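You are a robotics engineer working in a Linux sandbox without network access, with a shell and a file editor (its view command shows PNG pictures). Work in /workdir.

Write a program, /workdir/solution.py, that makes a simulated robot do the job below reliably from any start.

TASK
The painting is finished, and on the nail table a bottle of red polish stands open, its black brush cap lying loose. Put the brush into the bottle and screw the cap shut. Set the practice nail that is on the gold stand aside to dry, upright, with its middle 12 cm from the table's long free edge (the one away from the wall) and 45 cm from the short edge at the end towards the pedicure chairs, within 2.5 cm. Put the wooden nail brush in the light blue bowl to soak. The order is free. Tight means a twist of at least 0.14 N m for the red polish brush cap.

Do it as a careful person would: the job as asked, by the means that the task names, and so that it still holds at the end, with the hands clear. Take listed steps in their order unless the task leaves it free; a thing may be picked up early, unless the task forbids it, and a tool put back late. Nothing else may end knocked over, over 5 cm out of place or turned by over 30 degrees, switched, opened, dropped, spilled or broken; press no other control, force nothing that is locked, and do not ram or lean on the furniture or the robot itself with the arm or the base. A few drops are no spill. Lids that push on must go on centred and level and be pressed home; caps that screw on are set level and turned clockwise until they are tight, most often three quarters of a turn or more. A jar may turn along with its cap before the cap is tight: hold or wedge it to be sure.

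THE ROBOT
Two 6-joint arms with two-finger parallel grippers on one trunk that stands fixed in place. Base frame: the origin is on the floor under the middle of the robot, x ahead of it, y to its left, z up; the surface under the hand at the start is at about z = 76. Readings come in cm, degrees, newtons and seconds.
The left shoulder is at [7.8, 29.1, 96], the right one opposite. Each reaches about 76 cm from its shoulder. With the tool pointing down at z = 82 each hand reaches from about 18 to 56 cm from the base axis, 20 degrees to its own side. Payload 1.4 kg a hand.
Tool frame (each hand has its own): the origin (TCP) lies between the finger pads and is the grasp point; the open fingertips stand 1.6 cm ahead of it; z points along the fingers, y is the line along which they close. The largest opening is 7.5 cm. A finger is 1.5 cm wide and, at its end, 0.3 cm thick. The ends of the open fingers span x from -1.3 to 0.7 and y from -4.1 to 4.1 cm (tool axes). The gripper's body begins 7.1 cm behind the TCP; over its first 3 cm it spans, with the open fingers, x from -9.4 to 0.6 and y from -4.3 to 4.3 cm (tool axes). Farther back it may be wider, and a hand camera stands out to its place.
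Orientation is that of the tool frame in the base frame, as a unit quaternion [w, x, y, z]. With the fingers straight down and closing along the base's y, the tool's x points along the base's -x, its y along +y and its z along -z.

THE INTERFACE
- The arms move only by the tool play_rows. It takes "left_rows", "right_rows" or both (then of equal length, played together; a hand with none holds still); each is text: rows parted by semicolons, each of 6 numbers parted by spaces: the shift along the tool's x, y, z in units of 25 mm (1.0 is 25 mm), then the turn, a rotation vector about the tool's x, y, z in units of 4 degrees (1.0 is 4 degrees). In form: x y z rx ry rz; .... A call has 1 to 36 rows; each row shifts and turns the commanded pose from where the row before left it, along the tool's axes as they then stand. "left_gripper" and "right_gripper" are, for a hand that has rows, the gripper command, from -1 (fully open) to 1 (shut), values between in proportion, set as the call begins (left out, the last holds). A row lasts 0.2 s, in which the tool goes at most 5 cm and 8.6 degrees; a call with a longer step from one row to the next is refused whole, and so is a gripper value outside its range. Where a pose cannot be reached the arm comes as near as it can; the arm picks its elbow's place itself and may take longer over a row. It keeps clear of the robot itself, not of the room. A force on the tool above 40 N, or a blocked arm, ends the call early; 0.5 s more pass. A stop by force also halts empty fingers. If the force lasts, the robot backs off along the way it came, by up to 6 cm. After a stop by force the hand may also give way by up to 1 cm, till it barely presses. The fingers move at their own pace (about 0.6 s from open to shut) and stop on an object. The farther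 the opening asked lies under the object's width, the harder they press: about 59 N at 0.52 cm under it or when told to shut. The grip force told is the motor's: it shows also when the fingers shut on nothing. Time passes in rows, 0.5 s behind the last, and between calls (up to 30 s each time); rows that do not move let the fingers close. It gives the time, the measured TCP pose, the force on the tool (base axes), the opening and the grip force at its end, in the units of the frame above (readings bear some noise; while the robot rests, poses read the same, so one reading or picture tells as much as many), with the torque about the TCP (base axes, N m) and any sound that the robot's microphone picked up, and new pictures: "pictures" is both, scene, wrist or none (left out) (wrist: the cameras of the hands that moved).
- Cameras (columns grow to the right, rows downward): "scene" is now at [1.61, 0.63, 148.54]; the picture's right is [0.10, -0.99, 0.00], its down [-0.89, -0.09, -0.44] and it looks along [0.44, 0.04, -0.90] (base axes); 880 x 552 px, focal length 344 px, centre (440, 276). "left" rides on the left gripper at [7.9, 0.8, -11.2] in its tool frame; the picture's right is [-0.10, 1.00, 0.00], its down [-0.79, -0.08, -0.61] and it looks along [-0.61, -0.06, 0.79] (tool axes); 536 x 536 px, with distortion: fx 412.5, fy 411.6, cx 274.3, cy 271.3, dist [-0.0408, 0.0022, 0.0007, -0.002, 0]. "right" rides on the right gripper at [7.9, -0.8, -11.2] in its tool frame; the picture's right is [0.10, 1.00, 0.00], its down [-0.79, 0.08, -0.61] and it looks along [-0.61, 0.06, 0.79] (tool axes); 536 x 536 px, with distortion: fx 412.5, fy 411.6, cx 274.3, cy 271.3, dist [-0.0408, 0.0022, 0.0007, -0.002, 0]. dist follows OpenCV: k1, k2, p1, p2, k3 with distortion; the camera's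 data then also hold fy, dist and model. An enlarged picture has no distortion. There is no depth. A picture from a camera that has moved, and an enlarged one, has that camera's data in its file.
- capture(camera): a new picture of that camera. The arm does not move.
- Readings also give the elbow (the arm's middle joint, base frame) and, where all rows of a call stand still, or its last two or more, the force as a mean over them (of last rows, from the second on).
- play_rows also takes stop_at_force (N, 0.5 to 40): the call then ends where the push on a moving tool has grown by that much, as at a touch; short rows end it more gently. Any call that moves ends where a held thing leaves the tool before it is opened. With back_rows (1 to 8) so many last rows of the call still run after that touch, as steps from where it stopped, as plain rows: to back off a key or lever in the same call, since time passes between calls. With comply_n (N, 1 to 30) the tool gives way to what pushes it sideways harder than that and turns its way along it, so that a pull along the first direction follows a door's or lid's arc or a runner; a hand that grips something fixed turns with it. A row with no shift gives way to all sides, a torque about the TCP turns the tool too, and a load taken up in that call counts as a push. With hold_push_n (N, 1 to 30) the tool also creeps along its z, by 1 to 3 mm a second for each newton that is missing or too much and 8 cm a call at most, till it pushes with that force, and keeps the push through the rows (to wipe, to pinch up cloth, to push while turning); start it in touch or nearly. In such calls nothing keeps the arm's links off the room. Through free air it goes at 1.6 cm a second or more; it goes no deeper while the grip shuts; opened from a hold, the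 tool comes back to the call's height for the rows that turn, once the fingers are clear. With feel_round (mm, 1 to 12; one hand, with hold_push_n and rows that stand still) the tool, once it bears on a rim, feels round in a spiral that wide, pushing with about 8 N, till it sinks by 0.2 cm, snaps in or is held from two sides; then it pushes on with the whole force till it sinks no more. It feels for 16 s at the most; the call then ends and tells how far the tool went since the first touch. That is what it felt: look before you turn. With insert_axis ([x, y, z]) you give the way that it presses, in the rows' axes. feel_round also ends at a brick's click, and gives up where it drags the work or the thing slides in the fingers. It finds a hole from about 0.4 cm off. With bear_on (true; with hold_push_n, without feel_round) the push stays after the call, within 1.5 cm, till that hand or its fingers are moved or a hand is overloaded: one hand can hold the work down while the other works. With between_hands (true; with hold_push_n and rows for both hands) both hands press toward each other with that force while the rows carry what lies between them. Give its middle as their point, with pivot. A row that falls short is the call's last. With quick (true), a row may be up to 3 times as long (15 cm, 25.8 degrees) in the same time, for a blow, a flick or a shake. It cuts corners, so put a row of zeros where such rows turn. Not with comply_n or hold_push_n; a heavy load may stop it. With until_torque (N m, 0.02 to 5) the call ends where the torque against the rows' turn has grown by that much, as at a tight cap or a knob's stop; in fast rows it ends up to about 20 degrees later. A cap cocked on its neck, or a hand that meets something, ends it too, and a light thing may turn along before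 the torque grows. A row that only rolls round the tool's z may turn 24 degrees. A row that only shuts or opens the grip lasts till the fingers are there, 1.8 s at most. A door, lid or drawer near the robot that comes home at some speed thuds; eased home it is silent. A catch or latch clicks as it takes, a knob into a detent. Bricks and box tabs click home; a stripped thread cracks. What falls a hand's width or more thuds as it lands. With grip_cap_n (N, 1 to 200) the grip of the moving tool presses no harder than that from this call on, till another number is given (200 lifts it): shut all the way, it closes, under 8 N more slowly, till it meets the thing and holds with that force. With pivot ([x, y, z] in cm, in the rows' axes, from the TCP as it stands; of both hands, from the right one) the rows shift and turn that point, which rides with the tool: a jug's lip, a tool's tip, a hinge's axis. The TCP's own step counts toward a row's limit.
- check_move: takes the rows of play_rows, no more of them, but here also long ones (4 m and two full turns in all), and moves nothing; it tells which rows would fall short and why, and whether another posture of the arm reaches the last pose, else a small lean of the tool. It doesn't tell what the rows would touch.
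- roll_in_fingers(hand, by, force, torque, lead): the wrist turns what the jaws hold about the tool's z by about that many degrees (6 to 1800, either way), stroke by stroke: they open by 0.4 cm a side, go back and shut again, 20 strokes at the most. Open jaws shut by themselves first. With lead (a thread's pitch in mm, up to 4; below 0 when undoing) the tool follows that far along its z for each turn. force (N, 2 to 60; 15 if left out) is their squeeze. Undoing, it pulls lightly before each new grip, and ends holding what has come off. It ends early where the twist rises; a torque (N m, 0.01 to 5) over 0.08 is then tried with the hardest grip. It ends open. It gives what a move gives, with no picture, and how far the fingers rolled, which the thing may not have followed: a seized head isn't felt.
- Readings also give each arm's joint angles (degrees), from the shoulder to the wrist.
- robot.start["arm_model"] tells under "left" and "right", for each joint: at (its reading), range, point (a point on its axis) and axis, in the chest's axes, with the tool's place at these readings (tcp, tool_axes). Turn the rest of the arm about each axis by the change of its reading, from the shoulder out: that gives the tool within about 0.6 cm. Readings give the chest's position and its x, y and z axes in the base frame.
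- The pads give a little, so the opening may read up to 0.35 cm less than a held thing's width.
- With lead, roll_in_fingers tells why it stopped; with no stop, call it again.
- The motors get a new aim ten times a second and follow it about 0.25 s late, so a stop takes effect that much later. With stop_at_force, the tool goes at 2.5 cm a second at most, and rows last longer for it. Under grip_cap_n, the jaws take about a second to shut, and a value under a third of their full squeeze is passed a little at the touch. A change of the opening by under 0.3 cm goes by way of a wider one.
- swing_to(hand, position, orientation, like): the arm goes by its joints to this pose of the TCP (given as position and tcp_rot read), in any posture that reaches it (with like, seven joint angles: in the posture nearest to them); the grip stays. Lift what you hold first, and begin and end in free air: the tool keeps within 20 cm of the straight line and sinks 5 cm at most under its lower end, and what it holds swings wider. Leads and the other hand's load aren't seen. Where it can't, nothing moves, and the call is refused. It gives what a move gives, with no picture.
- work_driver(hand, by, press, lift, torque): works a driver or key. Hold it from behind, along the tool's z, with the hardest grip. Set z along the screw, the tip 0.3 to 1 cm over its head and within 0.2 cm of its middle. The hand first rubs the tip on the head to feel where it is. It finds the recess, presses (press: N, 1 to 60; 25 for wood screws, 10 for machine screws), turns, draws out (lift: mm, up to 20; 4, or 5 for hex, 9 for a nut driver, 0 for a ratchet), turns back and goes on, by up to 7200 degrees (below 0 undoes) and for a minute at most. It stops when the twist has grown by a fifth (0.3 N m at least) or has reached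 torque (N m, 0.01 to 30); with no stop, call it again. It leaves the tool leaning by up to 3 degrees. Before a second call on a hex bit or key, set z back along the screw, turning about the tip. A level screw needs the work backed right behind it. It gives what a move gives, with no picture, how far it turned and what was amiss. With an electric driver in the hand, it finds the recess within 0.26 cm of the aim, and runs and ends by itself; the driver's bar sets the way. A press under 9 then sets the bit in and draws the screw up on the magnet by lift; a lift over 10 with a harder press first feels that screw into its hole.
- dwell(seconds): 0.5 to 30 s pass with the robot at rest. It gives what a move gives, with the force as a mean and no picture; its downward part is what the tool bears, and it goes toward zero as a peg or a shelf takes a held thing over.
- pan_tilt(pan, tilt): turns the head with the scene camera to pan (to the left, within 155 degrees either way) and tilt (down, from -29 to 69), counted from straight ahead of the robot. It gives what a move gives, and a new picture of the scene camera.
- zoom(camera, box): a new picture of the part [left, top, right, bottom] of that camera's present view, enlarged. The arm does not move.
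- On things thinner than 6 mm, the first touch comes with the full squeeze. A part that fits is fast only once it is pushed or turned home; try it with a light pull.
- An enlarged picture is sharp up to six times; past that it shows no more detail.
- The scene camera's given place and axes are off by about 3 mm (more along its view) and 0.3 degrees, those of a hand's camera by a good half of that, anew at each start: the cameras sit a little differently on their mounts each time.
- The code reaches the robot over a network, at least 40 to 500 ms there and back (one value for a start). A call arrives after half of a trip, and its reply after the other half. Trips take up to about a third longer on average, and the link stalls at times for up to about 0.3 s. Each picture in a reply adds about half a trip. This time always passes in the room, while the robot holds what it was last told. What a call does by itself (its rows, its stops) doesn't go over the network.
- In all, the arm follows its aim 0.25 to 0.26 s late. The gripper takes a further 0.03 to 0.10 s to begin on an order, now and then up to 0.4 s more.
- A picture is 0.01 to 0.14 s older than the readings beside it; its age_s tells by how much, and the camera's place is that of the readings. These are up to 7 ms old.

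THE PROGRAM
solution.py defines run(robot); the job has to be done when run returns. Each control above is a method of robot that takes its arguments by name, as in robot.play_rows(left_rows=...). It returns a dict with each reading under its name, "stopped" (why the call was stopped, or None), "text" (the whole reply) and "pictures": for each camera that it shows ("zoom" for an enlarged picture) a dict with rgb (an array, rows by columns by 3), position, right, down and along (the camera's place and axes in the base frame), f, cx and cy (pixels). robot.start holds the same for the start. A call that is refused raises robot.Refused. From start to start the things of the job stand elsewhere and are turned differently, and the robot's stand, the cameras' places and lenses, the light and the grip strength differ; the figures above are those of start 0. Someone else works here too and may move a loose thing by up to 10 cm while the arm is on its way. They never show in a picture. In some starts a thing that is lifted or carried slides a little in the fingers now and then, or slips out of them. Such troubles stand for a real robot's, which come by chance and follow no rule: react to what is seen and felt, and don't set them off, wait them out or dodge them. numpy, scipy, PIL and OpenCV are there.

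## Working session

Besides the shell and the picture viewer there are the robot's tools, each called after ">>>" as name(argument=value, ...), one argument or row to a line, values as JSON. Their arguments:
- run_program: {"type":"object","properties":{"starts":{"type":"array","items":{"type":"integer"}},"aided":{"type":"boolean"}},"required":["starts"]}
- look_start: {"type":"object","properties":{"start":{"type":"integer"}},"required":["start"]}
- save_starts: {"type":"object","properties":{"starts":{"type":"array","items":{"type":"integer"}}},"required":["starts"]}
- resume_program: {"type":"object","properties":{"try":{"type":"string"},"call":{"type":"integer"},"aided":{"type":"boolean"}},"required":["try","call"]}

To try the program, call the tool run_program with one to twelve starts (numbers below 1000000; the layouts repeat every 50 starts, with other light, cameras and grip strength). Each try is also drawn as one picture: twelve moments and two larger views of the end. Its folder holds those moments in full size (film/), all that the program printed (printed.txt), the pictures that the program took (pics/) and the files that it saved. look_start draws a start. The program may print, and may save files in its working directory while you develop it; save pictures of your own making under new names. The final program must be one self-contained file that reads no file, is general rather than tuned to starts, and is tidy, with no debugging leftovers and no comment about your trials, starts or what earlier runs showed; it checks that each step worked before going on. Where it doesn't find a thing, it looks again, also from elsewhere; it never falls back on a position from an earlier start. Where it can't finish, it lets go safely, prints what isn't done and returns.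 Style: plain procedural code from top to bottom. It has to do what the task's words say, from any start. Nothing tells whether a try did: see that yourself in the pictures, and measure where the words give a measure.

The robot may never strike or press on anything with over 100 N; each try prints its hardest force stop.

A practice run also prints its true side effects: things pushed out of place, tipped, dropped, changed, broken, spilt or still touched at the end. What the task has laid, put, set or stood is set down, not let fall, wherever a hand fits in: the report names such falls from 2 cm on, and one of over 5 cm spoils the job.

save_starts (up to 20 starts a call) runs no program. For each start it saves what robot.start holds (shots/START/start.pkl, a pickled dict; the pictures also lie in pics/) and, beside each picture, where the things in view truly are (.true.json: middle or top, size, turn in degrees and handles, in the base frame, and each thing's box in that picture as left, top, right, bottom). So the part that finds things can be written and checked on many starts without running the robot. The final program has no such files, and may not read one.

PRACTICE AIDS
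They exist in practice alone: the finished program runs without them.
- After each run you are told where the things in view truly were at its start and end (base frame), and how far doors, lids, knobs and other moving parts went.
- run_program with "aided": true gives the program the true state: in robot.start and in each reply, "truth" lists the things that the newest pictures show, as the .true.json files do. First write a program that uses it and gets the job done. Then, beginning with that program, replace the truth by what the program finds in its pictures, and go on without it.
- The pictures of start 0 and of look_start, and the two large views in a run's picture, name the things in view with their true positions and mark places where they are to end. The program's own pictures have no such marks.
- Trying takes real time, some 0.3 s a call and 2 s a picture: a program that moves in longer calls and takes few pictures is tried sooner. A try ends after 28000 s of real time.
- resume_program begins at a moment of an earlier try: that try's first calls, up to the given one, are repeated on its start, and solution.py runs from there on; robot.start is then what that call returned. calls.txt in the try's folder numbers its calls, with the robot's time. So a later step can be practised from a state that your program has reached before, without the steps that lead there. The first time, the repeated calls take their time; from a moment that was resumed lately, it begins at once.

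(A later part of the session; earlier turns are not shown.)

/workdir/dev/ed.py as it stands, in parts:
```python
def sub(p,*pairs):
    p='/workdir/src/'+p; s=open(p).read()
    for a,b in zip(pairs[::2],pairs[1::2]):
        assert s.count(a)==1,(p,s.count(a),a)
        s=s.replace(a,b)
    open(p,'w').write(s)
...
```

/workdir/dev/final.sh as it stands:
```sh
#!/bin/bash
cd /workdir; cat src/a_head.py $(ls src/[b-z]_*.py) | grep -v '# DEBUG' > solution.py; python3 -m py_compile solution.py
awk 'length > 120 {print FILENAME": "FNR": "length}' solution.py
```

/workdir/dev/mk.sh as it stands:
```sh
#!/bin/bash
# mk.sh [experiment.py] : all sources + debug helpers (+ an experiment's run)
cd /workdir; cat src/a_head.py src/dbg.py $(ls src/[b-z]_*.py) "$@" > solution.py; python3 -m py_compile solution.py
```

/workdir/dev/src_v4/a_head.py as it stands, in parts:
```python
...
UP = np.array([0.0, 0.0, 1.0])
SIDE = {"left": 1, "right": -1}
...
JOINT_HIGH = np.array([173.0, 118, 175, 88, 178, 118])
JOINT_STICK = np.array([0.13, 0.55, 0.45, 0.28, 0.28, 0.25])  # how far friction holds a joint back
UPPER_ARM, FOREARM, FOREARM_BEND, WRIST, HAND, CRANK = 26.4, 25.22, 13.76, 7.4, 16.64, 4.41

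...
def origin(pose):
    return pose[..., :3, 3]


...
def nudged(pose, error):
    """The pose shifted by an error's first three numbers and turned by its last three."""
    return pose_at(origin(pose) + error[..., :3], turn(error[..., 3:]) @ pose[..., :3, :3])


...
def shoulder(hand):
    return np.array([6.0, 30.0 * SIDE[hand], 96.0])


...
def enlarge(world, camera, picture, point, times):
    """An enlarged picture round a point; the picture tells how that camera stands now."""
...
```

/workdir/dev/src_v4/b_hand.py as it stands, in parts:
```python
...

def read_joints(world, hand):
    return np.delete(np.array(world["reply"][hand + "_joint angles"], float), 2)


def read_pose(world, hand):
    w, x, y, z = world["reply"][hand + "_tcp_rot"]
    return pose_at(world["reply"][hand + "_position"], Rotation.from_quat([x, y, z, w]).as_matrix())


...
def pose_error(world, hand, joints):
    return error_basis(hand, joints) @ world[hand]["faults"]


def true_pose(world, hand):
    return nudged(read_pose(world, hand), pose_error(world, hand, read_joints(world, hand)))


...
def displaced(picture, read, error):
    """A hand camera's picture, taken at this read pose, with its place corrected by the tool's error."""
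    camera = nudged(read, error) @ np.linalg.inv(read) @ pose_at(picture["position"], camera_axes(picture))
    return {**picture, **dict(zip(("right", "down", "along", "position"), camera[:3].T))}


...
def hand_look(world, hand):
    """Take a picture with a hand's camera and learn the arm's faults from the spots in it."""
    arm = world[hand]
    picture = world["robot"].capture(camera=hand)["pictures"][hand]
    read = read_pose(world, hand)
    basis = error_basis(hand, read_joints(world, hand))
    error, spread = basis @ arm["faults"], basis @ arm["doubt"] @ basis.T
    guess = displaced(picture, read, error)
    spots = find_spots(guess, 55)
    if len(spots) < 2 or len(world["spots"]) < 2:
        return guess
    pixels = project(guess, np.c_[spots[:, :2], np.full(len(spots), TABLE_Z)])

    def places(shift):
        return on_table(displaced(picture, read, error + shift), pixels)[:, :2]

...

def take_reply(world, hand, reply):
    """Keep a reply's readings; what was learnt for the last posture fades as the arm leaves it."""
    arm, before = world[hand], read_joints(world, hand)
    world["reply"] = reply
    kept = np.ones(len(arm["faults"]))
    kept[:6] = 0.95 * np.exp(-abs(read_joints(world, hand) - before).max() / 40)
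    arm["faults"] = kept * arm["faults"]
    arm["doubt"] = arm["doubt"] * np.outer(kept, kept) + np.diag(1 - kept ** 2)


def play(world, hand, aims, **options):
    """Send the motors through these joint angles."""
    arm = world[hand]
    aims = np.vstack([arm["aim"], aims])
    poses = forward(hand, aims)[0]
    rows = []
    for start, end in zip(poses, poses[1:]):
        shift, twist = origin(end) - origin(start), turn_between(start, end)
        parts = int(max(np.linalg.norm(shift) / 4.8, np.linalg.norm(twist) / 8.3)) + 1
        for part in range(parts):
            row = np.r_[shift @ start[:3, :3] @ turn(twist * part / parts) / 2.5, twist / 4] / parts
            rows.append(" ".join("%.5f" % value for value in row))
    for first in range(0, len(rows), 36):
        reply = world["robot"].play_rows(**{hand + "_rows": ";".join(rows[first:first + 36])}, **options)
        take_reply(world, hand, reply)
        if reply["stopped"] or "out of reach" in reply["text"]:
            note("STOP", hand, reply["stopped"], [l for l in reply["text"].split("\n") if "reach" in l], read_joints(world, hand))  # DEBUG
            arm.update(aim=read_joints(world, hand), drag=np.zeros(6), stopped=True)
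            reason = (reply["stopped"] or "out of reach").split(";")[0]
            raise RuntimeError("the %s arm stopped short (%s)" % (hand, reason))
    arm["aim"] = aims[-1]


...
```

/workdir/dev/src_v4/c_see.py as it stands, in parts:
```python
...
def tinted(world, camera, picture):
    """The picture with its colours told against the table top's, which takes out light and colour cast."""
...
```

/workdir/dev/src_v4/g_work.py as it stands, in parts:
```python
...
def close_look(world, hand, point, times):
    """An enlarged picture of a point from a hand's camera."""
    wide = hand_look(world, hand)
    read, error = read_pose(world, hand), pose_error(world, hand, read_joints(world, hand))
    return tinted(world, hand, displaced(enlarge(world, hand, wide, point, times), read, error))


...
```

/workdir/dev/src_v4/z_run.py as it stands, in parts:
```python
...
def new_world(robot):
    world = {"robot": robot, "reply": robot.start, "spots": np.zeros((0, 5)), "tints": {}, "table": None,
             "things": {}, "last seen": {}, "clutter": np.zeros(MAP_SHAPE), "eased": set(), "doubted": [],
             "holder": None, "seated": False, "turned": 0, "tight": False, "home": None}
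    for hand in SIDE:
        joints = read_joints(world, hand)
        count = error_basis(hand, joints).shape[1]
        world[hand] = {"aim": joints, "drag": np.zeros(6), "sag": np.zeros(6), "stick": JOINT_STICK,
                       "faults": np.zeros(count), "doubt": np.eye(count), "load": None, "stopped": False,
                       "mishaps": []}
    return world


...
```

```bash
cd /workdir; cat dev/e_play.py; for d in runs/057*; do echo "== $d"; grep -E "^  dab|^ sight|^ direct|^ entered" $d/more.txt | cut -c1-150 | head -14; done
```

```text
def run(robot):
    world = new_world(robot)
    np.set_printoptions(precision=2, suppress=True, linewidth=200)
    def spots(hand):
        p = robot.capture(camera=hand)["pictures"][hand]
        return find_spots(p, 40)[:, :2], read_joints(world, hand), p
    def go(hand, q):
        a = world[hand]["aim"]; n = int(abs(q - a).max() / 1.0) + 2
        play(world, hand, np.linspace(a, q, n)[1:])
    def angle(hand, j, A, B):
        a, qa, pa = A; b, qb, pb = B
        d = np.linalg.norm(a[:, None] - b[None], axis=2); k = d.argmin(1); ok = d.min(1) < 0.8
        pix = project(pb, np.c_[b[k[ok]], np.full(ok.sum(), TABLE_Z)])
        def res(x):
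            q = qb.copy(); q[j] += x[0]
            cam = forward(hand, q)[0] @ np.linalg.inv(forward(hand, qb)[0]) @ pose_at(pb["position"], camera_axes(pb))
            pic = {**pb, **dict(zip(("right", "down", "along", "position"), cam[:3].T))}
            return (on_table(pic, pix)[:, :2] - a[ok]).ravel()
        f = least_squares(res, [0.0], loss="soft_l1", f_scale=0.02)
        return f.x[0], np.median(abs(f.fun)), ok.sum()
    for hand, side in SIDE.items():
        park(world)
        pose = pose_at([44, side * 2, 90], tool_axes(-side * 10, 20))
        travel(world, hand, pose, 12)
        q0 = world[hand]["aim"].copy()
        out = []
        for j in range(6):
            e = np.eye(6)[j]
            go(hand, q0 - 2.5 * e); go(hand, q0); A = spots(hand)
            go(hand, q0 + 2.5 * e); go(hand, q0); B = spots(hand)
            out.append("j%d %.2f (%.3f %d)" % (j + 1, *angle(hand, j, A, B)))
        print(hand, *out)
        e = np.eye(6)[0]
        go(hand, q0 - 2.5 * e); go(hand, q0); A = spots(hand); out = []
        for s in (-0.2, -0.4, -0.6, -0.9, -1.5, -1.3, -1.1, -0.9, -0.6, 0):
            go(hand, q0 + s * e); B = spots(hand)
            out.append("%.1f:%.2f" % (B[1][0] - A[1][0], angle(hand, 0, A, B)[0]))
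        print("   ", *out)
== runs/057_start1049
 direct cap right [180. -33. 0. 0.] 3.60
 sight [0.07 0.09 0.01] [0.58] [-5.77 0.31 8.21]
  dab 0 [0. 0.] [-0. 0.13 4.49] [0.26 0.43 3.41] true depth -0.11 side 0.60 z 84.3 tilts 2 2 at 45.9 9.0
  dab 1 [-0.03 -0.03] [-0.09 -0.08 4.03] [0.04 0.14 3.38] true depth -0.31 side 0.39 z 84.3 tilts 1 0 at 45.8 8.9
  dab 2 [0.25 -0.03] [0.21 0. 3.78] [0.19 -0.13 2.61] true depth -0.10 side 0.10 z 83.4 tilts 1 0 at 45.8 8.9
 entered [-0.08 -0.03 0.08]
 sight [0.05 0.03 -0.03] [0.58] [-0.59 0.4 7.4]
  dab 0 [0. 0.] [0.04 0.07 1.34] [0.13 0.2 0.44] true depth -0.01 side 0.30 z 81.2 tilts 1 1 at 45.8 8.9
  dab 1 [-0.03 -0.03] [-0.01 0.11 1.12] [0.04 0.1 0.42] true depth -0.11 side 0.30 z 81.1 tilts 1 0 at 45.8 8.9
  dab 2 [-0.07 -0.03] [-0.08 -0.06 0.78] [0. 0.04 0.42] true depth -0.21 side 0.29 z 81.1 tilts 1 0 at 45.8 8.9
  dab 3 [0.12 -0.05] [0.09 0.04 0.9] [0.22 -0.03 0.4] true depth -0.01 side 0.30 z 81.2 tilts 1 1 at 45.8 8.9
  dab 4 [-0.2 0.] [-0.28 -0.1 0.47] [-0.2 0.07 0.45] true depth -0.30 side 0.09 z 81.2 tilts 1 0 at 45.8 9.0
 entered [-0.02 0. 0.02]
 sight [0.12 0.03 0.18] [0.52] [-0.79 0.59 6.96]
== runs/057_start2004
 direct cap right [180. -33. 0. 0.] 3.65
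 sight [0.03 0.09 0.02] [0.58] [-5.17 -2.55 7.99]
  dab 0 [0. 0.] [0.14 0.15 4.4] [0.08 0.01 2.99] true depth -0.15 side 0.17 z 83.5 tilts 0 0 at 47.0 18.9
 entered [0.07 0.02 0.23]
 sight [0.08 -0.07 -0.01] [0.53] [-0.34 -0.17 7.01]
  dab 0 [0. 0.] [0.1 0.15 1.26] [0.29 0.27 0.55] true depth 0.08 side 0.18 z 81.2 tilts 1 3 at 47.1 19.0
  dab 1 [0. 0.] [-0. 0.01 0.98] [0. 0.17 0.55] true depth -0.05 side 0.13 z 81.1 tilts 1 0 at 47.0 18.9
  dab 2 [-0.07 -0.05] [-0.12 -0.13 0.9] [-0.11 0.07 0.56] true depth -0.28 side 0.12 z 81.1 tilts 1 0 at 47.0 18.9
  dab 3 [0.1 -0.03] [-0.04 -0.17 0.66] [0.1 -0.04 0.53] true depth -0.08 side -0.18 z 81.1 tilts 1 0 at 47.0 18.9
  dab 4 [0.15 0.03] [0.12 -0.02 0.75] [0.27 0.16 0.6] true depth 0.13 side 0.05 z 81.1 tilts 1 0 at 47.0 18.9
 entered [0.03 -0.11 -0.13]
 sight [0. 0.13 0.06] [0.62] [-0.31 -0.49 6.57]
  dab 0 [0. 0.] [0.16 0.11 1.19] [0.2 0.19 0.49] true depth 0.17 side 0.14 z 81.1 tilts 1 0 at 47.0 18.9
  dab 1 [0. 0.] [-0.02 -0.06 0.93] [-0.05 0.08 0.46] true depth -0.09 side 0.04 z 81.1 tilts 1 0 at 47.0 18.9
== runs/057_start2011
 direct cap right [180. -33. 0. 0.] 3.60
 sight [0.03 -0. 0.01] [0.67] [-5.66 -1.3 8.24]
  dab 0 [0. 0.] [0.02 -0.04 4.12] [0.16 0.31 3.53] true depth -0.02 side 0.41 z 84.3 tilts 2 0 at 40.7 17.9
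  dab 1 [-0.15 -0.05] [-0.11 -0.07 3.96] [-0.22 0.07 3.57] true depth -0.29 side 0.06 z 84.3 tilts 3 0 at 40.7 17.9
  dab 2 [0.22 -0.03] [0.33 -0.02 4.07] [0.19 -0.1 2.41] true depth -0.10 side 0.02 z 83.1 tilts 3 0 at 40.7 17.9
 entered [0. 0.07 0.07]
 sight [-0. 0. -0.01] [0.72] [-0.56 -0.05 7.2]
  dab 0 [0. 0.] [-0. -0.03 0.77] [0.14 0.38 0.48] true depth 0.18 side 0.37 z 81.2 tilts 2 1 at 40.7 17.9
  dab 1 [-0.03 -0.03] [0. -0.04 1.22] [-0.02 0.06 0.49] true depth -0.10 side 0.02 z 81.2 tilts 2 0 at 40.7 17.9
  dab 2 [-0.15 -0.05] [-0.25 -0.13 0.63] [-0.17 -0.1 0.53] true depth -0.22 side -0.06 z 81.2 tilts 3 1 at 40.6 17.9
  dab 3 [0.15 0.] [0.19 -0.03 0.96] [0.24 -0.06 -0.08] true depth 0.10 side -0.02 z 80.6 tilts 2 2 at 40.6 17.9
== runs/057_start2012
 direct cap right [180. -33. 0. 0.] 3.70
 sight [-0.01 -0.08 0.04] [0.7] [-5.02 3.55 8.37]
  dab 0 [0. 0.] [0.02 0.03 4.04] [0.12 -0.03 3.56] true depth -0.03 side 0.22 z 84.3 tilts 3 0 at 50.6 -4.5
  dab 1 [-0.18 0.12] [-0.21 0.33 4.2] [0. 0.14 3.64] true depth -0.34 side 0.13 z 84.4 tilts 3 4 at 50.8 -4.5
  dab 2 [0.22 -0.18] [0.14 -0.02 3.99] [0.07 -0.07 3.56] true depth -0.03 side 0.22 z 84.3 tilts 4 0 at 50.6 -4.5
  dab 3 [-0.25 0.07] [-0.31 0.07 3.94] [-0.28 -0.11 3.57] true depth -0.25 side -0.17 z 84.3 tilts 4 0 at 50.7 -4.5
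  dab 4 [0.3 -0.22] [0.15 -0.25 3.69] [0.22 -0.18 2.64] true depth 0.16 side 0.12 z 83.3 tilts 4 0 at 50.6 -4.5
 entered [-0.19 -0.07 -0.]
 sight [-0.02 0.04 0.01] [0.75] [-0.68 0.55 7.31]
  dab 0 [0. 0.] [0. 0.19 1.16] [0.1 -0.03 0.5] true depth -0.06 side 0.08 z 81.2 tilts 3 2 at 50.7 -4.5
  dab 1 [0.03 -0.07] [-0.19 -0.15 0.67] [-0.12 -0.16 0.53] true depth -0.25 side -0.17 z 81.2 tilts 3 0 at 50.7 -4.5
  dab 2 [0.05 -0.07] [-0.03 -0.11 0.99] [-0.06 -0.13 0.51] true depth -0.22 side -0.04 z 81.2 tilts 3 1 at 50.7 -4.5
  dab 3 [-0.12 0.07] [-0.05 0.13 0.88] [-0.02 0.1 0.49] true depth -0.20 side 0.10 z 81.2 tilts 3 1 at 50.7 -4.5
  dab 4 [0.12 -0.07] [0.11 -0.03 0.69] [0.21 0.07 0.55] true depth -0.11 side 0.16 z 81.2 tilts 4 2 at 50.8 -4.4
== runs/057_start2013
 direct cap left [180. -33. 0. 0.] 3.63
 sight [0.03 -0.04 0.02] [0.78] [-0.92 5.62 8.39]
  dab 0 [0. 0.] [0.14 -0.06 4.08] [0.12 -0.05 2.66] true depth 0.01 side 0.10 z 83.3 tilts 1 0 at 38.9 2.1
 entered [0.17 -0.08 0.19]
 sight [-0.01 0.05 -0.05] [0.72] [0.15 0.45 7.21]
  dab 0 [0. 0.] [0.07 -0.03 0.94] [0.18 -0.09 -0.04] true depth 0.10 side -0.01 z 80.6 tilts 1 1 at 38.9 2.0
== runs/057_start2014
 direct cap left [180. -33. 0. 0.] 3.63
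 sight [-0. -0.01 0.04] [0.81] [-3.47 4.41 8.39]
  dab 0 [0. 0.] [-0.05 0.08 4.05] [-0.02 0.04 2.95] true depth 0.04 side 0.22 z 83.4 tilts 3 0 at 54.6 4.6
 entered [0.01 0. 0.13]
 sight [-0.13 -0.11 0.04] [0.78] [-0.45 0.71 7.02]
  dab 0 [0. 0.] [-0.07 0.03 0.95] [0.14 -0.06 0.14] true depth 0.14 side 0.02 z 80.6 tilts 2 2 at 54.8 4.5
== runs/057_start2019
 direct cap right [180. -33. 0. 0.] 3.86
 sight [0.05 0.04 0.] [0.84] [-4.26 -3.84 8.6]
  dab 0 [0. 0.] [-0.02 -0.01 4.09] [0.46 -0.19 3.68] true depth -0.11 side -0.43 z 84.3 tilts 1 5 at 35.4 -38.8
  dab 1 [-0.07 -0.03] [-0.11 -0.11 3.97] [0.01 -0.05 3.69] true depth -0.21 side -0.08 z 84.3 tilts 1 0 at 35.2 -38.8
  dab 2 [0.15 0.18] [-0.04 0.07 4.16] [-0.04 0.15 2.75] true depth -0.08 side 0.07 z 83.3 tilts 1 0 at 35.2 -38.8
 entered [-0.06 -0.01 0.02]
 sight [0.02 0.01 -0.01] [0.83] [-0.61 -0.4 7.22]
  dab 0 [0. 0.] [-0.02 0.02 0.82] [0.35 0.25 0.52] true depth 0.08 side -0.07 z 81.2 tilts 1 5 at 35.4 -38.6
  dab 1 [0. 0.] [0.06 -0.14 1.01] [0.16 -0.01 0.56] true depth -0.13 side -0.15 z 81.2 tilts 1 2 at 35.3 -38.7
  dab 2 [-0.05 0.] [-0.18 -0.11 0.63] [0.02 0.02 0.58] true depth -0.21 side -0.08 z 81.2 tilts 1 2 at 35.3 -38.7
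  dab 3 [0.03 0.07] [-0.12 0.01 0.82] [0.07 0.04 0.56] true depth -0.28 side -0.02 z 81.2 tilts 1 1 at 35.3 -38.8
  dab 4 [-0.15 -0.15] [-0.35 -0.15 0.87] [-0.12 -0.04 0.59] true depth -0.28 side -0.02 z 81.2 tilts 1 1 at 35.2 -38.8
 entered [-0.09 0. -0.13]
 sight [0.09 0.17 0.19] [0.84] [-0.73 -0.54 6.85]
== runs/057_start2023
 direct cap right [180. -33. 0. 0.] 3.60
 sight [0.05 0.07 0.03] [0.75] [-5.67 -1.34 8.15]
  dab 0 [0. 0.] [-0.03 -0.07 4.37] [0.14 0.16 3.54] true depth 0.11 side 0.49 z 84.3 tilts 3 0 at 46.3 15.2
  dab 1 [-0.2 -0.05] [-0.24 -0.04 4.07] [-0.19 0.09 3.56] true depth -0.15 side 0.24 z 84.3 tilts 3 0 at 46.3 15.2
  dab 2 [0.3 0.05] [0.31 0.02 4.01] [0.4 0.11 3.54] true depth 0.28 side 0.35 z 84.3 tilts 3 0 at 46.3 15.2
  dab 3 [-0.1 -0.12] [-0.04 -0.05 3.96] [-0.08 -0.1 2.73] true depth -0.10 side 0.02 z 83.4 tilts 3 0 at 46.3 15.2
 entered [0.03 -0.07 0.32]
 sight [0.03 -0.01 -0.03] [0.8] [-0.73 -0.13 7.68]
  dab 0 [0. 0.] [0.02 0.1 1.26] [0.16 0.24 0.5] true depth 0.16 side 0.27 z 81.1 tilts 3 0 at 46.3 15.2
  dab 1 [-0.03 0.] [0. -0.04 1.03] [0.07 -0. -0.02] true depth 0.10 side -0.02 z 80.6 tilts 3 3 at 46.2 15.3
```

```bash
cd /workdir; cat dev/ed.py; python3 - <<'EOF'
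exec(open('/workdir/dev/ed.py').read())
sub('a_head.py', '''JOINT_STICK = np.array([0.13, 0.55, 0.45, 0.28, 0.28, 0.25])  # how far friction holds a joint back
''', '''JOINT_STICK = np.array([0.28, 0.55, 0.45, 0.28, 0.28, 0.25])  # how far friction holds a joint back
BACKLASH = 0.15  # how far the arm trails the first motor, whose gear bears no weight
''')
sub('b_hand.py', '''def read_joints(world, hand):
    return np.delete(np.array(world["reply"][hand + "_joint angles"], float), 2)
''', '''def motor_angles(world, hand):
    return np.delete(np.array(world["reply"][hand + "_joint angles"], float), 2)


def read_joints(world, hand):
    return np.r_[world[hand]["swing"], motor_angles(world, hand)[1:]]
''')
sub('b_hand.py', '''def true_pose(world, hand):
    return nudged(read_pose(world, hand), pose_error(world, hand, read_joints(world, hand)))
''', '''def present_error(world, hand):
    """How far the tool now is from its read pose, by the arm's faults and its backlash."""
    joints = read_joints(world, hand)
    trail = SIDE[hand] * (motor_angles(world, hand)[0] - joints[0]) * UP
    lever = origin(read_pose(world, hand)) - shoulder(hand)
    return pose_error(world, hand, joints) + np.r_[np.radians(np.cross(trail, lever)), trail]


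def true_pose(world, hand):
    return nudged(read_pose(world, hand), present_error(world, hand))
''')
sub('b_hand.py', '''    error, spread = basis @ arm["faults"], basis @ arm["doubt"] @ basis.T
''', '''    error, spread = present_error(world, hand), basis @ arm["doubt"] @ basis.T
''')
sub('b_hand.py', '''    world["reply"] = reply
    kept''', '''    world["reply"] = reply
    arm["swing"] = trailing(arm["swing"], motor_angles(world, hand)[0], BACKLASH)
    kept''')
sub('b_hand.py', '''def take_reply(''', '''def trailing(angle, leader, slack):
    return np.clip(angle, leader - slack, leader + slack)


def take_reply(''')
sub('b_hand.py', '''    rows = []
    for start, end in zip(poses, poses[1:]):
''', '''    rows = []
    for start, end, aim in zip(poses, poses[1:], aims[1:]):
        arm["swing"] = trailing(arm["swing"], aim[0], 4 * BACKLASH)
''')
sub('g_work.py', '''    read, error = read_pose(world, hand), pose_error(world, hand, read_joints(world, hand))
    return tinted(world, hand, displaced(enlarge(world, hand, wide, point, times), read, error))
''', '''    close = enlarge(world, hand, wide, point, times)
    return tinted(world, hand, displaced(close, read_pose(world, hand), present_error(world, hand)))
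''')
sub('z_run.py', '''        joints = read_joints(world, hand)
''', '''        joints = motor_angles(world, hand)
''')
sub('z_run.py', '''        world[hand] = {"aim": joints, "drag": np.zeros(6), "sag": np.zeros(6), "stick": JOINT_STICK,
                       "faults": np.zeros(count), "doubt": np.eye(count), "load": None, "stopped": False,
                       "mishaps": []}''', '''        world[hand] = {"aim": joints, "swing": joints[0], "drag": np.zeros(6), "sag": np.zeros(6),
                       "stick": JOINT_STICK, "faults": np.zeros(count), "doubt": np.eye(count), "load": None,
                       "stopped": False, "mishaps": []}''')
EOF
dev/mk.sh dev/e_capon.py
```

```text
def sub(p,*pairs):
    p='/workdir/src/'+p; s=open(p).read()
    for a,b in zip(pairs[::2],pairs[1::2]):
        assert s.count(a)==1,(p,s.count(a),a)
        s=s.replace(a,b)
    open(p,'w').write(s)
def fn(p,name,new):
    import re
    p='/workdir/src/'+p; s=open(p).read()
    m=re.search(r'^def %s\(.*?(?=\n\n\n|\Z)'%name,s,re.S|re.M); assert m,name
    s=s[:m.start()]+new.strip('\n')+s[m.end():] if new else s[:m.start()]+s[m.end()+3:]
    open(p,'w').write(s)
```

>>> run_program(
  starts=[1049,2011,2013,2014,2023,2004,2019,2012],
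  aided=true,
)

```text
start 1049: the program ran to its end; ended at 242 s after 128 calls; force stops 0; side effects: none; picture: runs/059_start1049/film.png
truly, at the start (base frame, cm): red polish middle [45.8, 8.9, 78.4], turned 114.0 degrees; practice nail on the gold stand middle [57.5, -15.7, 77.3], turned 4.0 degrees; nail table top [65.5, -7.5, 76.0], turned 0.0 degrees; nail brush middle [65.8, 8.5, 77.7], turned -132.0 degrees; soak bowl middle [42.0, -22.9, 78.8], turned 176.0 degrees; red polish brush cap middle [45.3, -10.1, 77.1], turned 0.0 degrees; pink polish brush cap middle [60.0, 0.0, 80.2], turned -90.0 degrees; pink polish middle [60.0, 0.0, 78.4], turned -90.0 degrees
truly, at the end (base frame, cm): red polish middle [45.8, 8.9, 78.4], turned 114.0 degrees; practice nail on the gold stand middle [57.5, -15.7, 77.3], turned 4.0 degrees; nail table top [65.5, -7.5, 76.0], turned 0.0 degrees; nail brush middle [65.8, 8.5, 77.7], turned -132.0 degrees; soak bowl middle [42.0, -22.9, 78.8], turned 176.0 degrees
truly, parts that move: nail lamp key slides from 0 (shut) to 2 (open) mm: -0 at the start, -0 to -0 on the way, -0 at the end
cap on

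start 2011: the program ran to its end; ended at 184 s after 122 calls; force stops 0; side effects: none; picture: runs/059_start2011/film.png
truly, at the start (base frame, cm): red polish middle [40.7, 17.9, 78.4], turned -7.0 degrees; practice nail on the gold stand middle [56.1, 4.4, 77.3], turned 132.0 degrees; nail table top [65.8, 12.7, 76.0], turned 45.0 degrees; nail brush middle [33.7, 29.5, 77.7], turned 12.0 degrees; soak bowl middle [60.9, -22.9, 78.8], turned -10.0 degrees; pink polish brush cap middle [56.6, 14.1, 80.2], turned -45.0 degrees; pink polish middle [56.6, 14.1, 78.4], turned -45.0 degrees; red polish brush cap middle [53.3, -3.4, 77.1], turned 45.0 degrees; nail lamp middle [56.6, 42.4, 80.8], turned 45.0 degrees; yellow hand towel middle [28.7, 54.4, 76.3], its own corners [[28.3, 32.9, 76.3], [48.7, 52.5, 76.3], [29.5, 73.9, 76.3], [9.1, 54.3, 76.3]], 100% lying open; coral polish brush cap middle [65.8, 13.4, 80.2], turned -25.0 degrees; coral polish middle [65.8, 13.4, 78.4], turned -25.0 degrees
truly, at the end (base frame, cm): red polish middle [40.7, 18.1, 78.4], turned -7.0 degrees; practice nail on the gold stand middle [56.1, 4.4, 77.3], turned 132.0 degrees; nail table top [65.8, 12.7, 76.0], turned 45.0 degrees; nail brush middle [33.7, 29.5, 77.7], turned 12.0 degrees; soak bowl middle [60.9, -22.9, 78.8], turned -10.0 degrees
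truly, parts that move: nail lamp key slides from 0 (shut) to 2 (open) mm: -0 at the start, -0 to -0 on the way, -0 at the end; massage lotion pump slides from 0 (shut) to 13 (open) mm: -0 at the start, -0 to -0 on the way, -0 at the end
cap on

start 2013: the program ran to its end; ended at 158 s after 118 calls; force stops 0; side effects: none; picture: runs/059_start2013/film.png
truly, at the start (base frame, cm): red polish middle [38.9, 2.1, 78.4], turned -89.0 degrees; practice nail on the gold stand middle [53.8, 4.6, 77.3], turned -178.0 degrees; nail table top [65.5, -2.5, 76.0], turned 0.0 degrees; nail brush middle [65.8, 22.8, 77.7], turned 140.0 degrees; soak bowl middle [42.7, -20.9, 78.8], turned -55.0 degrees; red polish brush cap middle [45.3, -5.1, 77.1], turned 0.0 degrees; pink polish brush cap middle [60.0, 5.0, 80.2], turned -90.0 degrees; pink polish middle [60.0, 5.0, 78.4], turned -90.0 degrees; practice nail on the grey stand middle [59.7, -18.5, 77.3], turned 0.0 degrees; coral polish brush cap middle [66.0, -2.0, 80.2], turned -70.0 degrees
truly, at the end (base frame, cm): red polish middle [39.2, 2.0, 78.4], turned -90.0 degrees; practice nail on the gold stand middle [53.8, 4.6, 77.3], turned -178.0 degrees; nail table top [65.5, -2.5, 76.0], turned 0.0 degrees; nail brush middle [65.8, 22.8, 77.7], turned 140.0 degrees; soak bowl middle [42.7, -20.9, 78.8], turned -55.0 degrees
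truly, parts that move: nail lamp key slides from 0 (shut) to 2 (open) mm: -0 at the start, -0 to -0 on the way, -0 at the end
cap on

start 2014: the program ran to its end; ended at 201 s after 124 calls; force stops 0; side effects: none; picture: runs/059_start2014/film.png
truly, at the start (base frame, cm): red polish middle [54.6, 4.6, 78.4], turned 93.0 degrees; practice nail on the gold stand middle [62.9, -16.3, 77.3], turned 0.0 degrees; nail table top [65.5, -7.5, 76.0], turned 0.0 degrees; nail brush middle [65.9, 15.6, 77.7], turned 50.0 degrees; soak bowl middle [45.6, -18.9, 78.8], turned -112.0 degrees; red polish brush cap middle [45.0, -8.5, 77.1], turned 1.0 degrees; pink polish brush cap middle [60.0, 0.0, 80.2], turned -90.0 degrees; pink polish middle [60.0, 0.0, 78.4], turned -90.0 degrees; practice nail on the grey stand middle [59.7, -23.5, 77.3], turned 0.0 degrees; coral polish brush cap middle [66.0, -7.0, 80.2], turned -70.0 degrees
truly, at the end (base frame, cm): red polish middle [55.4, 4.4, 78.4], turned 93.0 degrees; practice nail on the gold stand middle [62.9, -16.3, 77.3], turned 0.0 degrees; nail table top [65.5, -7.5, 76.0], turned 0.0 degrees; nail brush middle [65.9, 15.6, 77.7], turned 50.0 degrees; soak bowl middle [45.6, -18.9, 78.8], turned -112.0 degrees
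truly, parts that move: nail lamp key slides from 0 (shut) to 2 (open) mm: -0 at the start, -0 to -0 on the way, -0 at the end
cap on

start 2023: the program ran to its end; ended at 175 s after 124 calls; force stops 0; side effects: none; picture: runs/059_start2023/film.png
truly, at the start (base frame, cm): red polish middle [46.3, 15.2, 78.4], turned 154.0 degrees; practice nail on the gold stand middle [61.3, -4.3, 77.3], turned -40.0 degrees; nail table top [70.5, -2.5, 76.0], turned 0.0 degrees; nail brush middle [61.6, 32.1, 77.7], turned 89.0 degrees; soak bowl middle [44.3, -26.1, 78.8], turned 82.0 degrees; red polish brush cap middle [50.3, -5.1, 77.1], turned 0.0 degrees; pink polish brush cap middle [65.0, 5.0, 80.2], turned -90.0 degrees
truly, at the end (base frame, cm): red polish middle [46.4, 15.4, 78.4], turned 153.0 degrees; practice nail on the gold stand middle [61.3, -4.3, 77.3], turned -40.0 degrees; nail table top [70.5, -2.5, 76.0], turned 0.0 degrees; nail brush middle [61.6, 32.1, 77.7], turned 89.0 degrees; soak bowl middle [44.3, -26.1, 78.8], turned 82.0 degrees
truly, parts that move: nail lamp key slides from 0 (shut) to 2 (open) mm: -0 at the start, -0 to -0 on the way, -0 at the end
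cap on

start 2004: the program ran to its end; ended at 201 s after 142 calls; force stops 0; side effects: none; picture: runs/059_start2004/film.png
truly, at the start (base frame, cm): red polish middle [47.0, 18.9, 78.4], turned -62.0 degrees; practice nail on the gold stand middle [55.1, -4.6, 77.3], turned 89.0 degrees; nail table top [65.5, -7.5, 76.0], turned 0.0 degrees; nail brush middle [59.3, 26.5, 77.7], turned 113.0 degrees; soak bowl middle [43.1, -23.0, 78.8], turned 28.0 degrees; red polish brush cap middle [45.3, -10.1, 77.1], turned 0.0 degrees; pink polish brush cap middle [60.0, 0.0, 80.2], turned -90.0 degrees; pink polish middle [60.0, 0.0, 78.4], turned -90.0 degrees; coral polish brush cap middle [66.0, -7.0, 80.2], turned -70.0 degrees; coral polish middle [66.0, -7.0, 78.4], turned -70.0 degrees
truly, at the end (base frame, cm): red polish middle [47.3, 19.2, 78.4], turned -62.0 degrees; practice nail on the gold stand middle [55.1, -4.6, 77.3], turned 89.0 degrees; nail table top [65.5, -7.5, 76.0], turned 0.0 degrees; nail brush middle [59.3, 26.5, 77.7], turned 113.0 degrees; soak bowl middle [39.4, -28.8, 78.8], turned 29.0 degrees
truly, parts that move: nail lamp key slides from 0 (shut) to 2 (open) mm: -0 at the start, -0 to -0 on the way, -0 at the end
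Setback in screwing the red polish shut: the bowl is no longer where it was.
cap on

start 2019: the program ran to its end; ended at 262 s after 149 calls; force stops 0; side effects: none; picture: runs/059_start2019/film.png
truly, at the start (base frame, cm): red polish middle [35.2, -38.7, 78.4], turned -43.0 degrees; practice nail on the gold stand middle [29.3, -40.9, 77.3], turned -150.0 degrees; nail table top [41.0, -51.6, 76.0], turned -45.0 degrees; nail brush middle [60.7, -22.1, 77.7], turned -66.0 degrees; soak bowl middle [6.2, -51.1, 78.8], turned 43.0 degrees; red polish brush cap middle [24.9, -39.2, 77.1], turned -45.0 degrees; pink polish brush cap middle [42.4, -42.4, 80.2], turned -135.0 degrees; coral polish brush cap middle [41.7, -51.6, 80.2], turned -115.0 degrees; pink polish middle [42.4, -42.4, 78.4], turned -135.0 degrees; coral polish middle [41.7, -51.6, 78.4], turned -115.0 degrees; practice nail on the grey stand middle [25.6, -58.8, 77.3], turned -45.0 degrees; practice nail on the green stand middle [35.4, -63.6, 77.3], turned -45.0 degrees; white buffer block middle [54.4, -58.7, 77.2], turned -20.0 degrees; nail lamp key middle [67.9, -39.6, 85.9], slid to -0.0 (shut 0.0, open 0.2)
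truly, at the end (base frame, cm): red polish middle [35.8, -39.1, 78.4], turned -44.0 degrees; practice nail on the gold stand middle [29.3, -40.9, 77.3], turned -150.0 degrees; nail table top [41.0, -51.6, 76.0], turned -45.0 degrees; nail brush middle [60.7, -22.1, 77.7], turned -66.0 degrees; soak bowl middle [6.2, -51.1, 78.8], turned 43.0 degrees
truly, parts that move: nail lamp key slides from 0 (shut) to 2 (open) mm: -0 at the start, -0 to -0 on the way, -0 at the end; sanitiser spray trigger turns from 0 (shut) to 20 (open) degrees: -0 at the start, -0 to -0 on the way, -0 at the end
cap on

start 2012: the program ran to its end; ended at 244 s after 129 calls; force stops 0; side effects: none; picture: runs/059_start2012/film.png
truly, at the start (base frame, cm): red polish middle [50.6, -4.5, 78.4], turned -13.0 degrees; practice nail on the gold stand middle [64.0, -15.0, 77.3], turned -123.0 degrees; nail table top [70.5, -12.5, 76.0], turned 0.0 degrees; nail brush middle [61.3, 3.0, 77.7], turned -42.0 degrees; soak bowl middle [48.6, -34.2, 78.8], turned 102.0 degrees; red polish brush cap middle [50.3, -15.1, 77.1], turned 0.0 degrees; practice nail on the grey stand middle [64.7, -28.5, 77.3], turned 0.0 degrees; pink polish brush cap middle [65.0, -5.0, 80.2], turned -90.0 degrees; practice nail on the black stand middle [65.9, -36.0, 77.3], turned 0.0 degrees; pink polish middle [65.0, -5.0, 78.4], turned -90.0 degrees; coral polish brush cap middle [71.0, -12.0, 80.2], turned -70.0 degrees
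truly, at the end (base frame, cm): red polish middle [50.8, -4.2, 78.4], turned -14.0 degrees; practice nail on the gold stand middle [64.0, -15.0, 77.3], turned -123.0 degrees; nail table top [70.5, -12.5, 76.0], turned 0.0 degrees; nail brush middle [61.3, 3.0, 77.7], turned -42.0 degrees; soak bowl middle [48.6, -34.2, 78.8], turned 102.0 degrees
truly, parts that move: nail lamp key slides from 0 (shut) to 2 (open) mm: -0 at the start, -0 to -0 on the way, -0 at the end
cap on
```

```bash
cd /workdir; cat > dev/dabs.py <<'EOF'
import sys, glob, re
for run in sys.argv[1:]:
    out = []
    for d in sorted(glob.glob('runs/%s_*' % run)):
        tip = cap = 0; phase = 0
        for l in open(d + '/more.txt'):
            if l.startswith(' in hand'): phase = 0
            if l.startswith(' entered'): phase = 1
            if l.startswith('  dab'):
                if phase: cap += 1
                else: tip += 1
        out.append('%s:%d+%d' % (d.split('start')[1], tip, cap))
    print(run, *out)
EOF
python3 dev/dabs.py 057 059; for d in runs/059*; do echo "== $d"; grep -E "^  dab|^ sight|^ entered" $d/more.txt | cut -c1-150 | head -9; done
```

```text
057 1049:3+6 2004:1+9 2011:3+4 2012:5+14 2013:1+1 2014:1+1 2019:3+6 2023:4+2
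059 1049:3+1 2004:1+3 2011:1+1 2012:1+4 2013:1+1 2014:1+2 2019:1+1 2023:1+2
== runs/059_start1049
 sight [0.06 0.1 -0.] [0.62] [-5.71 0.17 8.31]
  dab 0 [0. 0.] [-0.1 -0.01 3.93] [0.18 0.24 3.43] true depth 0.00 side 0.20 z 84.1 tilts 2 1 at 45.8 9.0
  dab 1 [-0.2 -0.03] [-0.22 -0.13 4.01] [-0.21 -0. 3.48] true depth -0.30 side 0.01 z 84.3 tilts 2 0 at 45.8 8.9
  dab 2 [0.25 -0.03] [0.2 -0.16 3.73] [0.18 -0.11 2.81] true depth -0.00 side -0.10 z 83.5 tilts 2 0 at 45.8 8.9
 entered [-0.04 -0.2 -0.24]
 sight [0.14 -0.02 0.07] [0.58] [-0.66 0.2 6.78]
  dab 0 [0. 0.] [0.08 0.01 0.87] [-0.02 -0.14 -0.12] true depth 0.10 side -0.00 z 80.6 tilts 2 2 at 45.7 8.7
== runs/059_start2004
 sight [0.05 0.06 0.02] [0.58] [-5.46 -2.3 8.22]
  dab 0 [0. 0.] [-0.04 0.08 4.23] [-0.17 0.05 2.86] true depth -0.19 side 0.08 z 83.5 tilts 1 0 at 47.0 18.9
 entered [0.1 0.03 0.16]
 sight [0.06 -0.04 -0.08] [0.73] [-0.62 -0.15 7.45]
  dab 0 [0. 0.] [-0.1 0.1 1.07] [0.03 0.38 0.52] true depth 0.11 side 0.28 z 81.1 tilts 0 1 at 47.0 18.9
  dab 1 [0. 0.] [-0.11 0. 0.73] [0.05 0.03 0.56] true depth -0.05 side 0.13 z 81.1 tilts 0 0 at 47.0 18.9
  dab 2 [0.12 0.05] [-0. 0.05 0.77] [0.06 0.06 0.] true depth 0.00 side 0.00 z 80.6 tilts 1 1 at 47.0 18.9
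== runs/059_start2011
 sight [0.05 -0. 0.] [0.72] [-5.65 -1.02 8.85]
  dab 0 [0. 0.] [0.08 -0.07 4.22] [0.04 0.04 2.81] true depth -0.22 side -0.06 z 83.5 tilts 3 0 at 40.7 17.9
 entered [-0.09 0.06 0.15]
 sight [0.08 0.04 0.16] [0.52] [-0.93 -0.09 7.27]
  dab 0 [0. 0.] [0.07 0.14 1.08] [0.05 0.05 -0.11] true depth 0.10 side -0.02 z 80.6 tilts 3 3 at 40.6 17.9
== runs/059_start2012
 sight [0.08 -0.05 0.02] [0.67] [-5.48 2.44 8.5]
  dab 0 [0. 0.] [0.1 0.07 4.2] [-0.06 -0.05 2.66] true depth 0.00 side 0.00 z 83.3 tilts 2 0 at 50.6 -4.5
 entered [0.1 0.11 0.24]
 sight [0. -0.04 -0.08] [0.62] [-0.71 0.63 7.38]
  dab 0 [0. 0.] [0.07 0.21 1.14] [0.25 0.24 0.51] true depth 0.10 side 0.26 z 81.2 tilts 2 1 at 50.7 -4.5
  dab 1 [0. 0.] [0.12 -0.02 1.13] [0.18 -0.01 0.49] true depth 0.18 side 0.08 z 81.1 tilts 2 0 at 50.6 -4.5
  dab 2 [-0.05 0.03] [-0.13 0.23 0.72] [-0.06 0.17 0.5] true depth -0.08 side 0.18 z 81.2 tilts 2 0 at 50.6 -4.5
  dab 3 [-0.05 0.] [0.01 -0.07 0.91] [0.01 -0.01 -0.05] true depth 0.00 side 0.00 z 80.6 tilts 2 2 at 50.6 -4.5
== runs/059_start2013
 sight [0.02 -0.05 0.02] [0.72] [-1. 5.49 8.5]
  dab 0 [0. 0.] [-0.03 0.03 4.16] [0.09 -0. 2.85] true depth -0.10 side 0.01 z 83.5 tilts 3 0 at 38.9 2.1
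 entered [0.08 0.01 0.04]
 sight [-0.02 0.02 -0.08] [0.75] [0.04 0.56 7.12]
  dab 0 [0. 0.] [0.07 -0.05 0.89] [0.04 -0.02 -0.02] true depth 0.10 side -0.01 z 80.6 tilts 3 3 at 38.9 2.2
== runs/059_start2014
 sight [-0.03 -0.02 0.03] [0.84] [-2.62 4.99 8.72]
  dab 0 [0. 0.] [-0.04 -0.11 4.16] [0.03 -0.08 3.01] true depth 0.31 side -0.06 z 83.5 tilts 3 0 at 54.6 4.6
 entered [0.01 -0.02 0.18]
 sight [-0.05 0.02 0.01] [0.83] [-0.42 0.61 7.3]
  dab 0 [0. 0.] [0.05 -0.06 0.98] [0.41 -0.18 0.69] true depth 0.41 side 0.12 z 81.2 tilts 2 2 at 54.8 4.5
  dab 1 [0. 0.] [-0.13 0. 0.94] [0.09 -0.04 0.11] true depth 0.09 side -0.05 z 80.6 tilts 2 2 at 54.8 4.5
== runs/059_start2019
 sight [0.04 -0.03 0.02] [0.66] [-1.48 5.61 8.48]
  dab 0 [0. 0.] [-0.29 -0.09 3.88] [0.11 -0.01 2.57] true depth -0.07 side 0.12 z 83.1 tilts 2 0 at 35.2 -38.8
 entered [-0.21 -0.04 -0.14]
 sight [-0.02 0. -0.04] [0.55] [-0.31 0.67 6.99]
  dab 0 [0. 0.] [0.16 -0.01 0.95] [0.09 -0.11 0.01] true depth 0.10 side -0.03 z 80.6 tilts 1 1 at 35.3 -38.7
== runs/059_start2023
 sight [0.04 0.08 0.02] [0.81] [-5.68 -1.9 8.32]
  dab 0 [0. 0.] [0.05 0.04 4.44] [0.09 0.06 2.69] true depth 0.13 side 0.06 z 83.2 tilts 0 0 at 46.3 15.2
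 entered [-0. 0.08 0.23]
 sight [-0.01 -0.03 -0.1] [0.8] [-0.66 -0.18 7.32]
  dab 0 [0. 0.] [0.06 0.07 1.08] [0.2 0.26 0.65] true depth 0.38 side 0.19 z 81.1 tilts 1 0 at 46.3 15.2
  dab 1 [-0.03 0.] [-0.07 -0.09 0.9] [-0.06 0.05 0.12] true depth 0.09 side -0.03 z 80.6 tilts 1 0 at 46.2 15.2
```

```bash
cd /workdir; cp -r src dev/src_v5; dev/final.sh; cp solution.py dev/final_v5.py; python3 /tmp/chk.py; dev/mk.sh
```

```text
unused top {'run'}
run undefined {'setback'}
blank runs []
['aim', 'bare', 'clutter', 'doubt', 'doubted', 'drag', 'eased', 'faults', 'holder', 'home', 'name', 'pose', 'reply', 'robot', 'sag', 'seated', 'sliding', 'source', 'spots', 'stick', 'swing', 'table', 'things', 'tight', 'tints', 'tries', 'turned']
```

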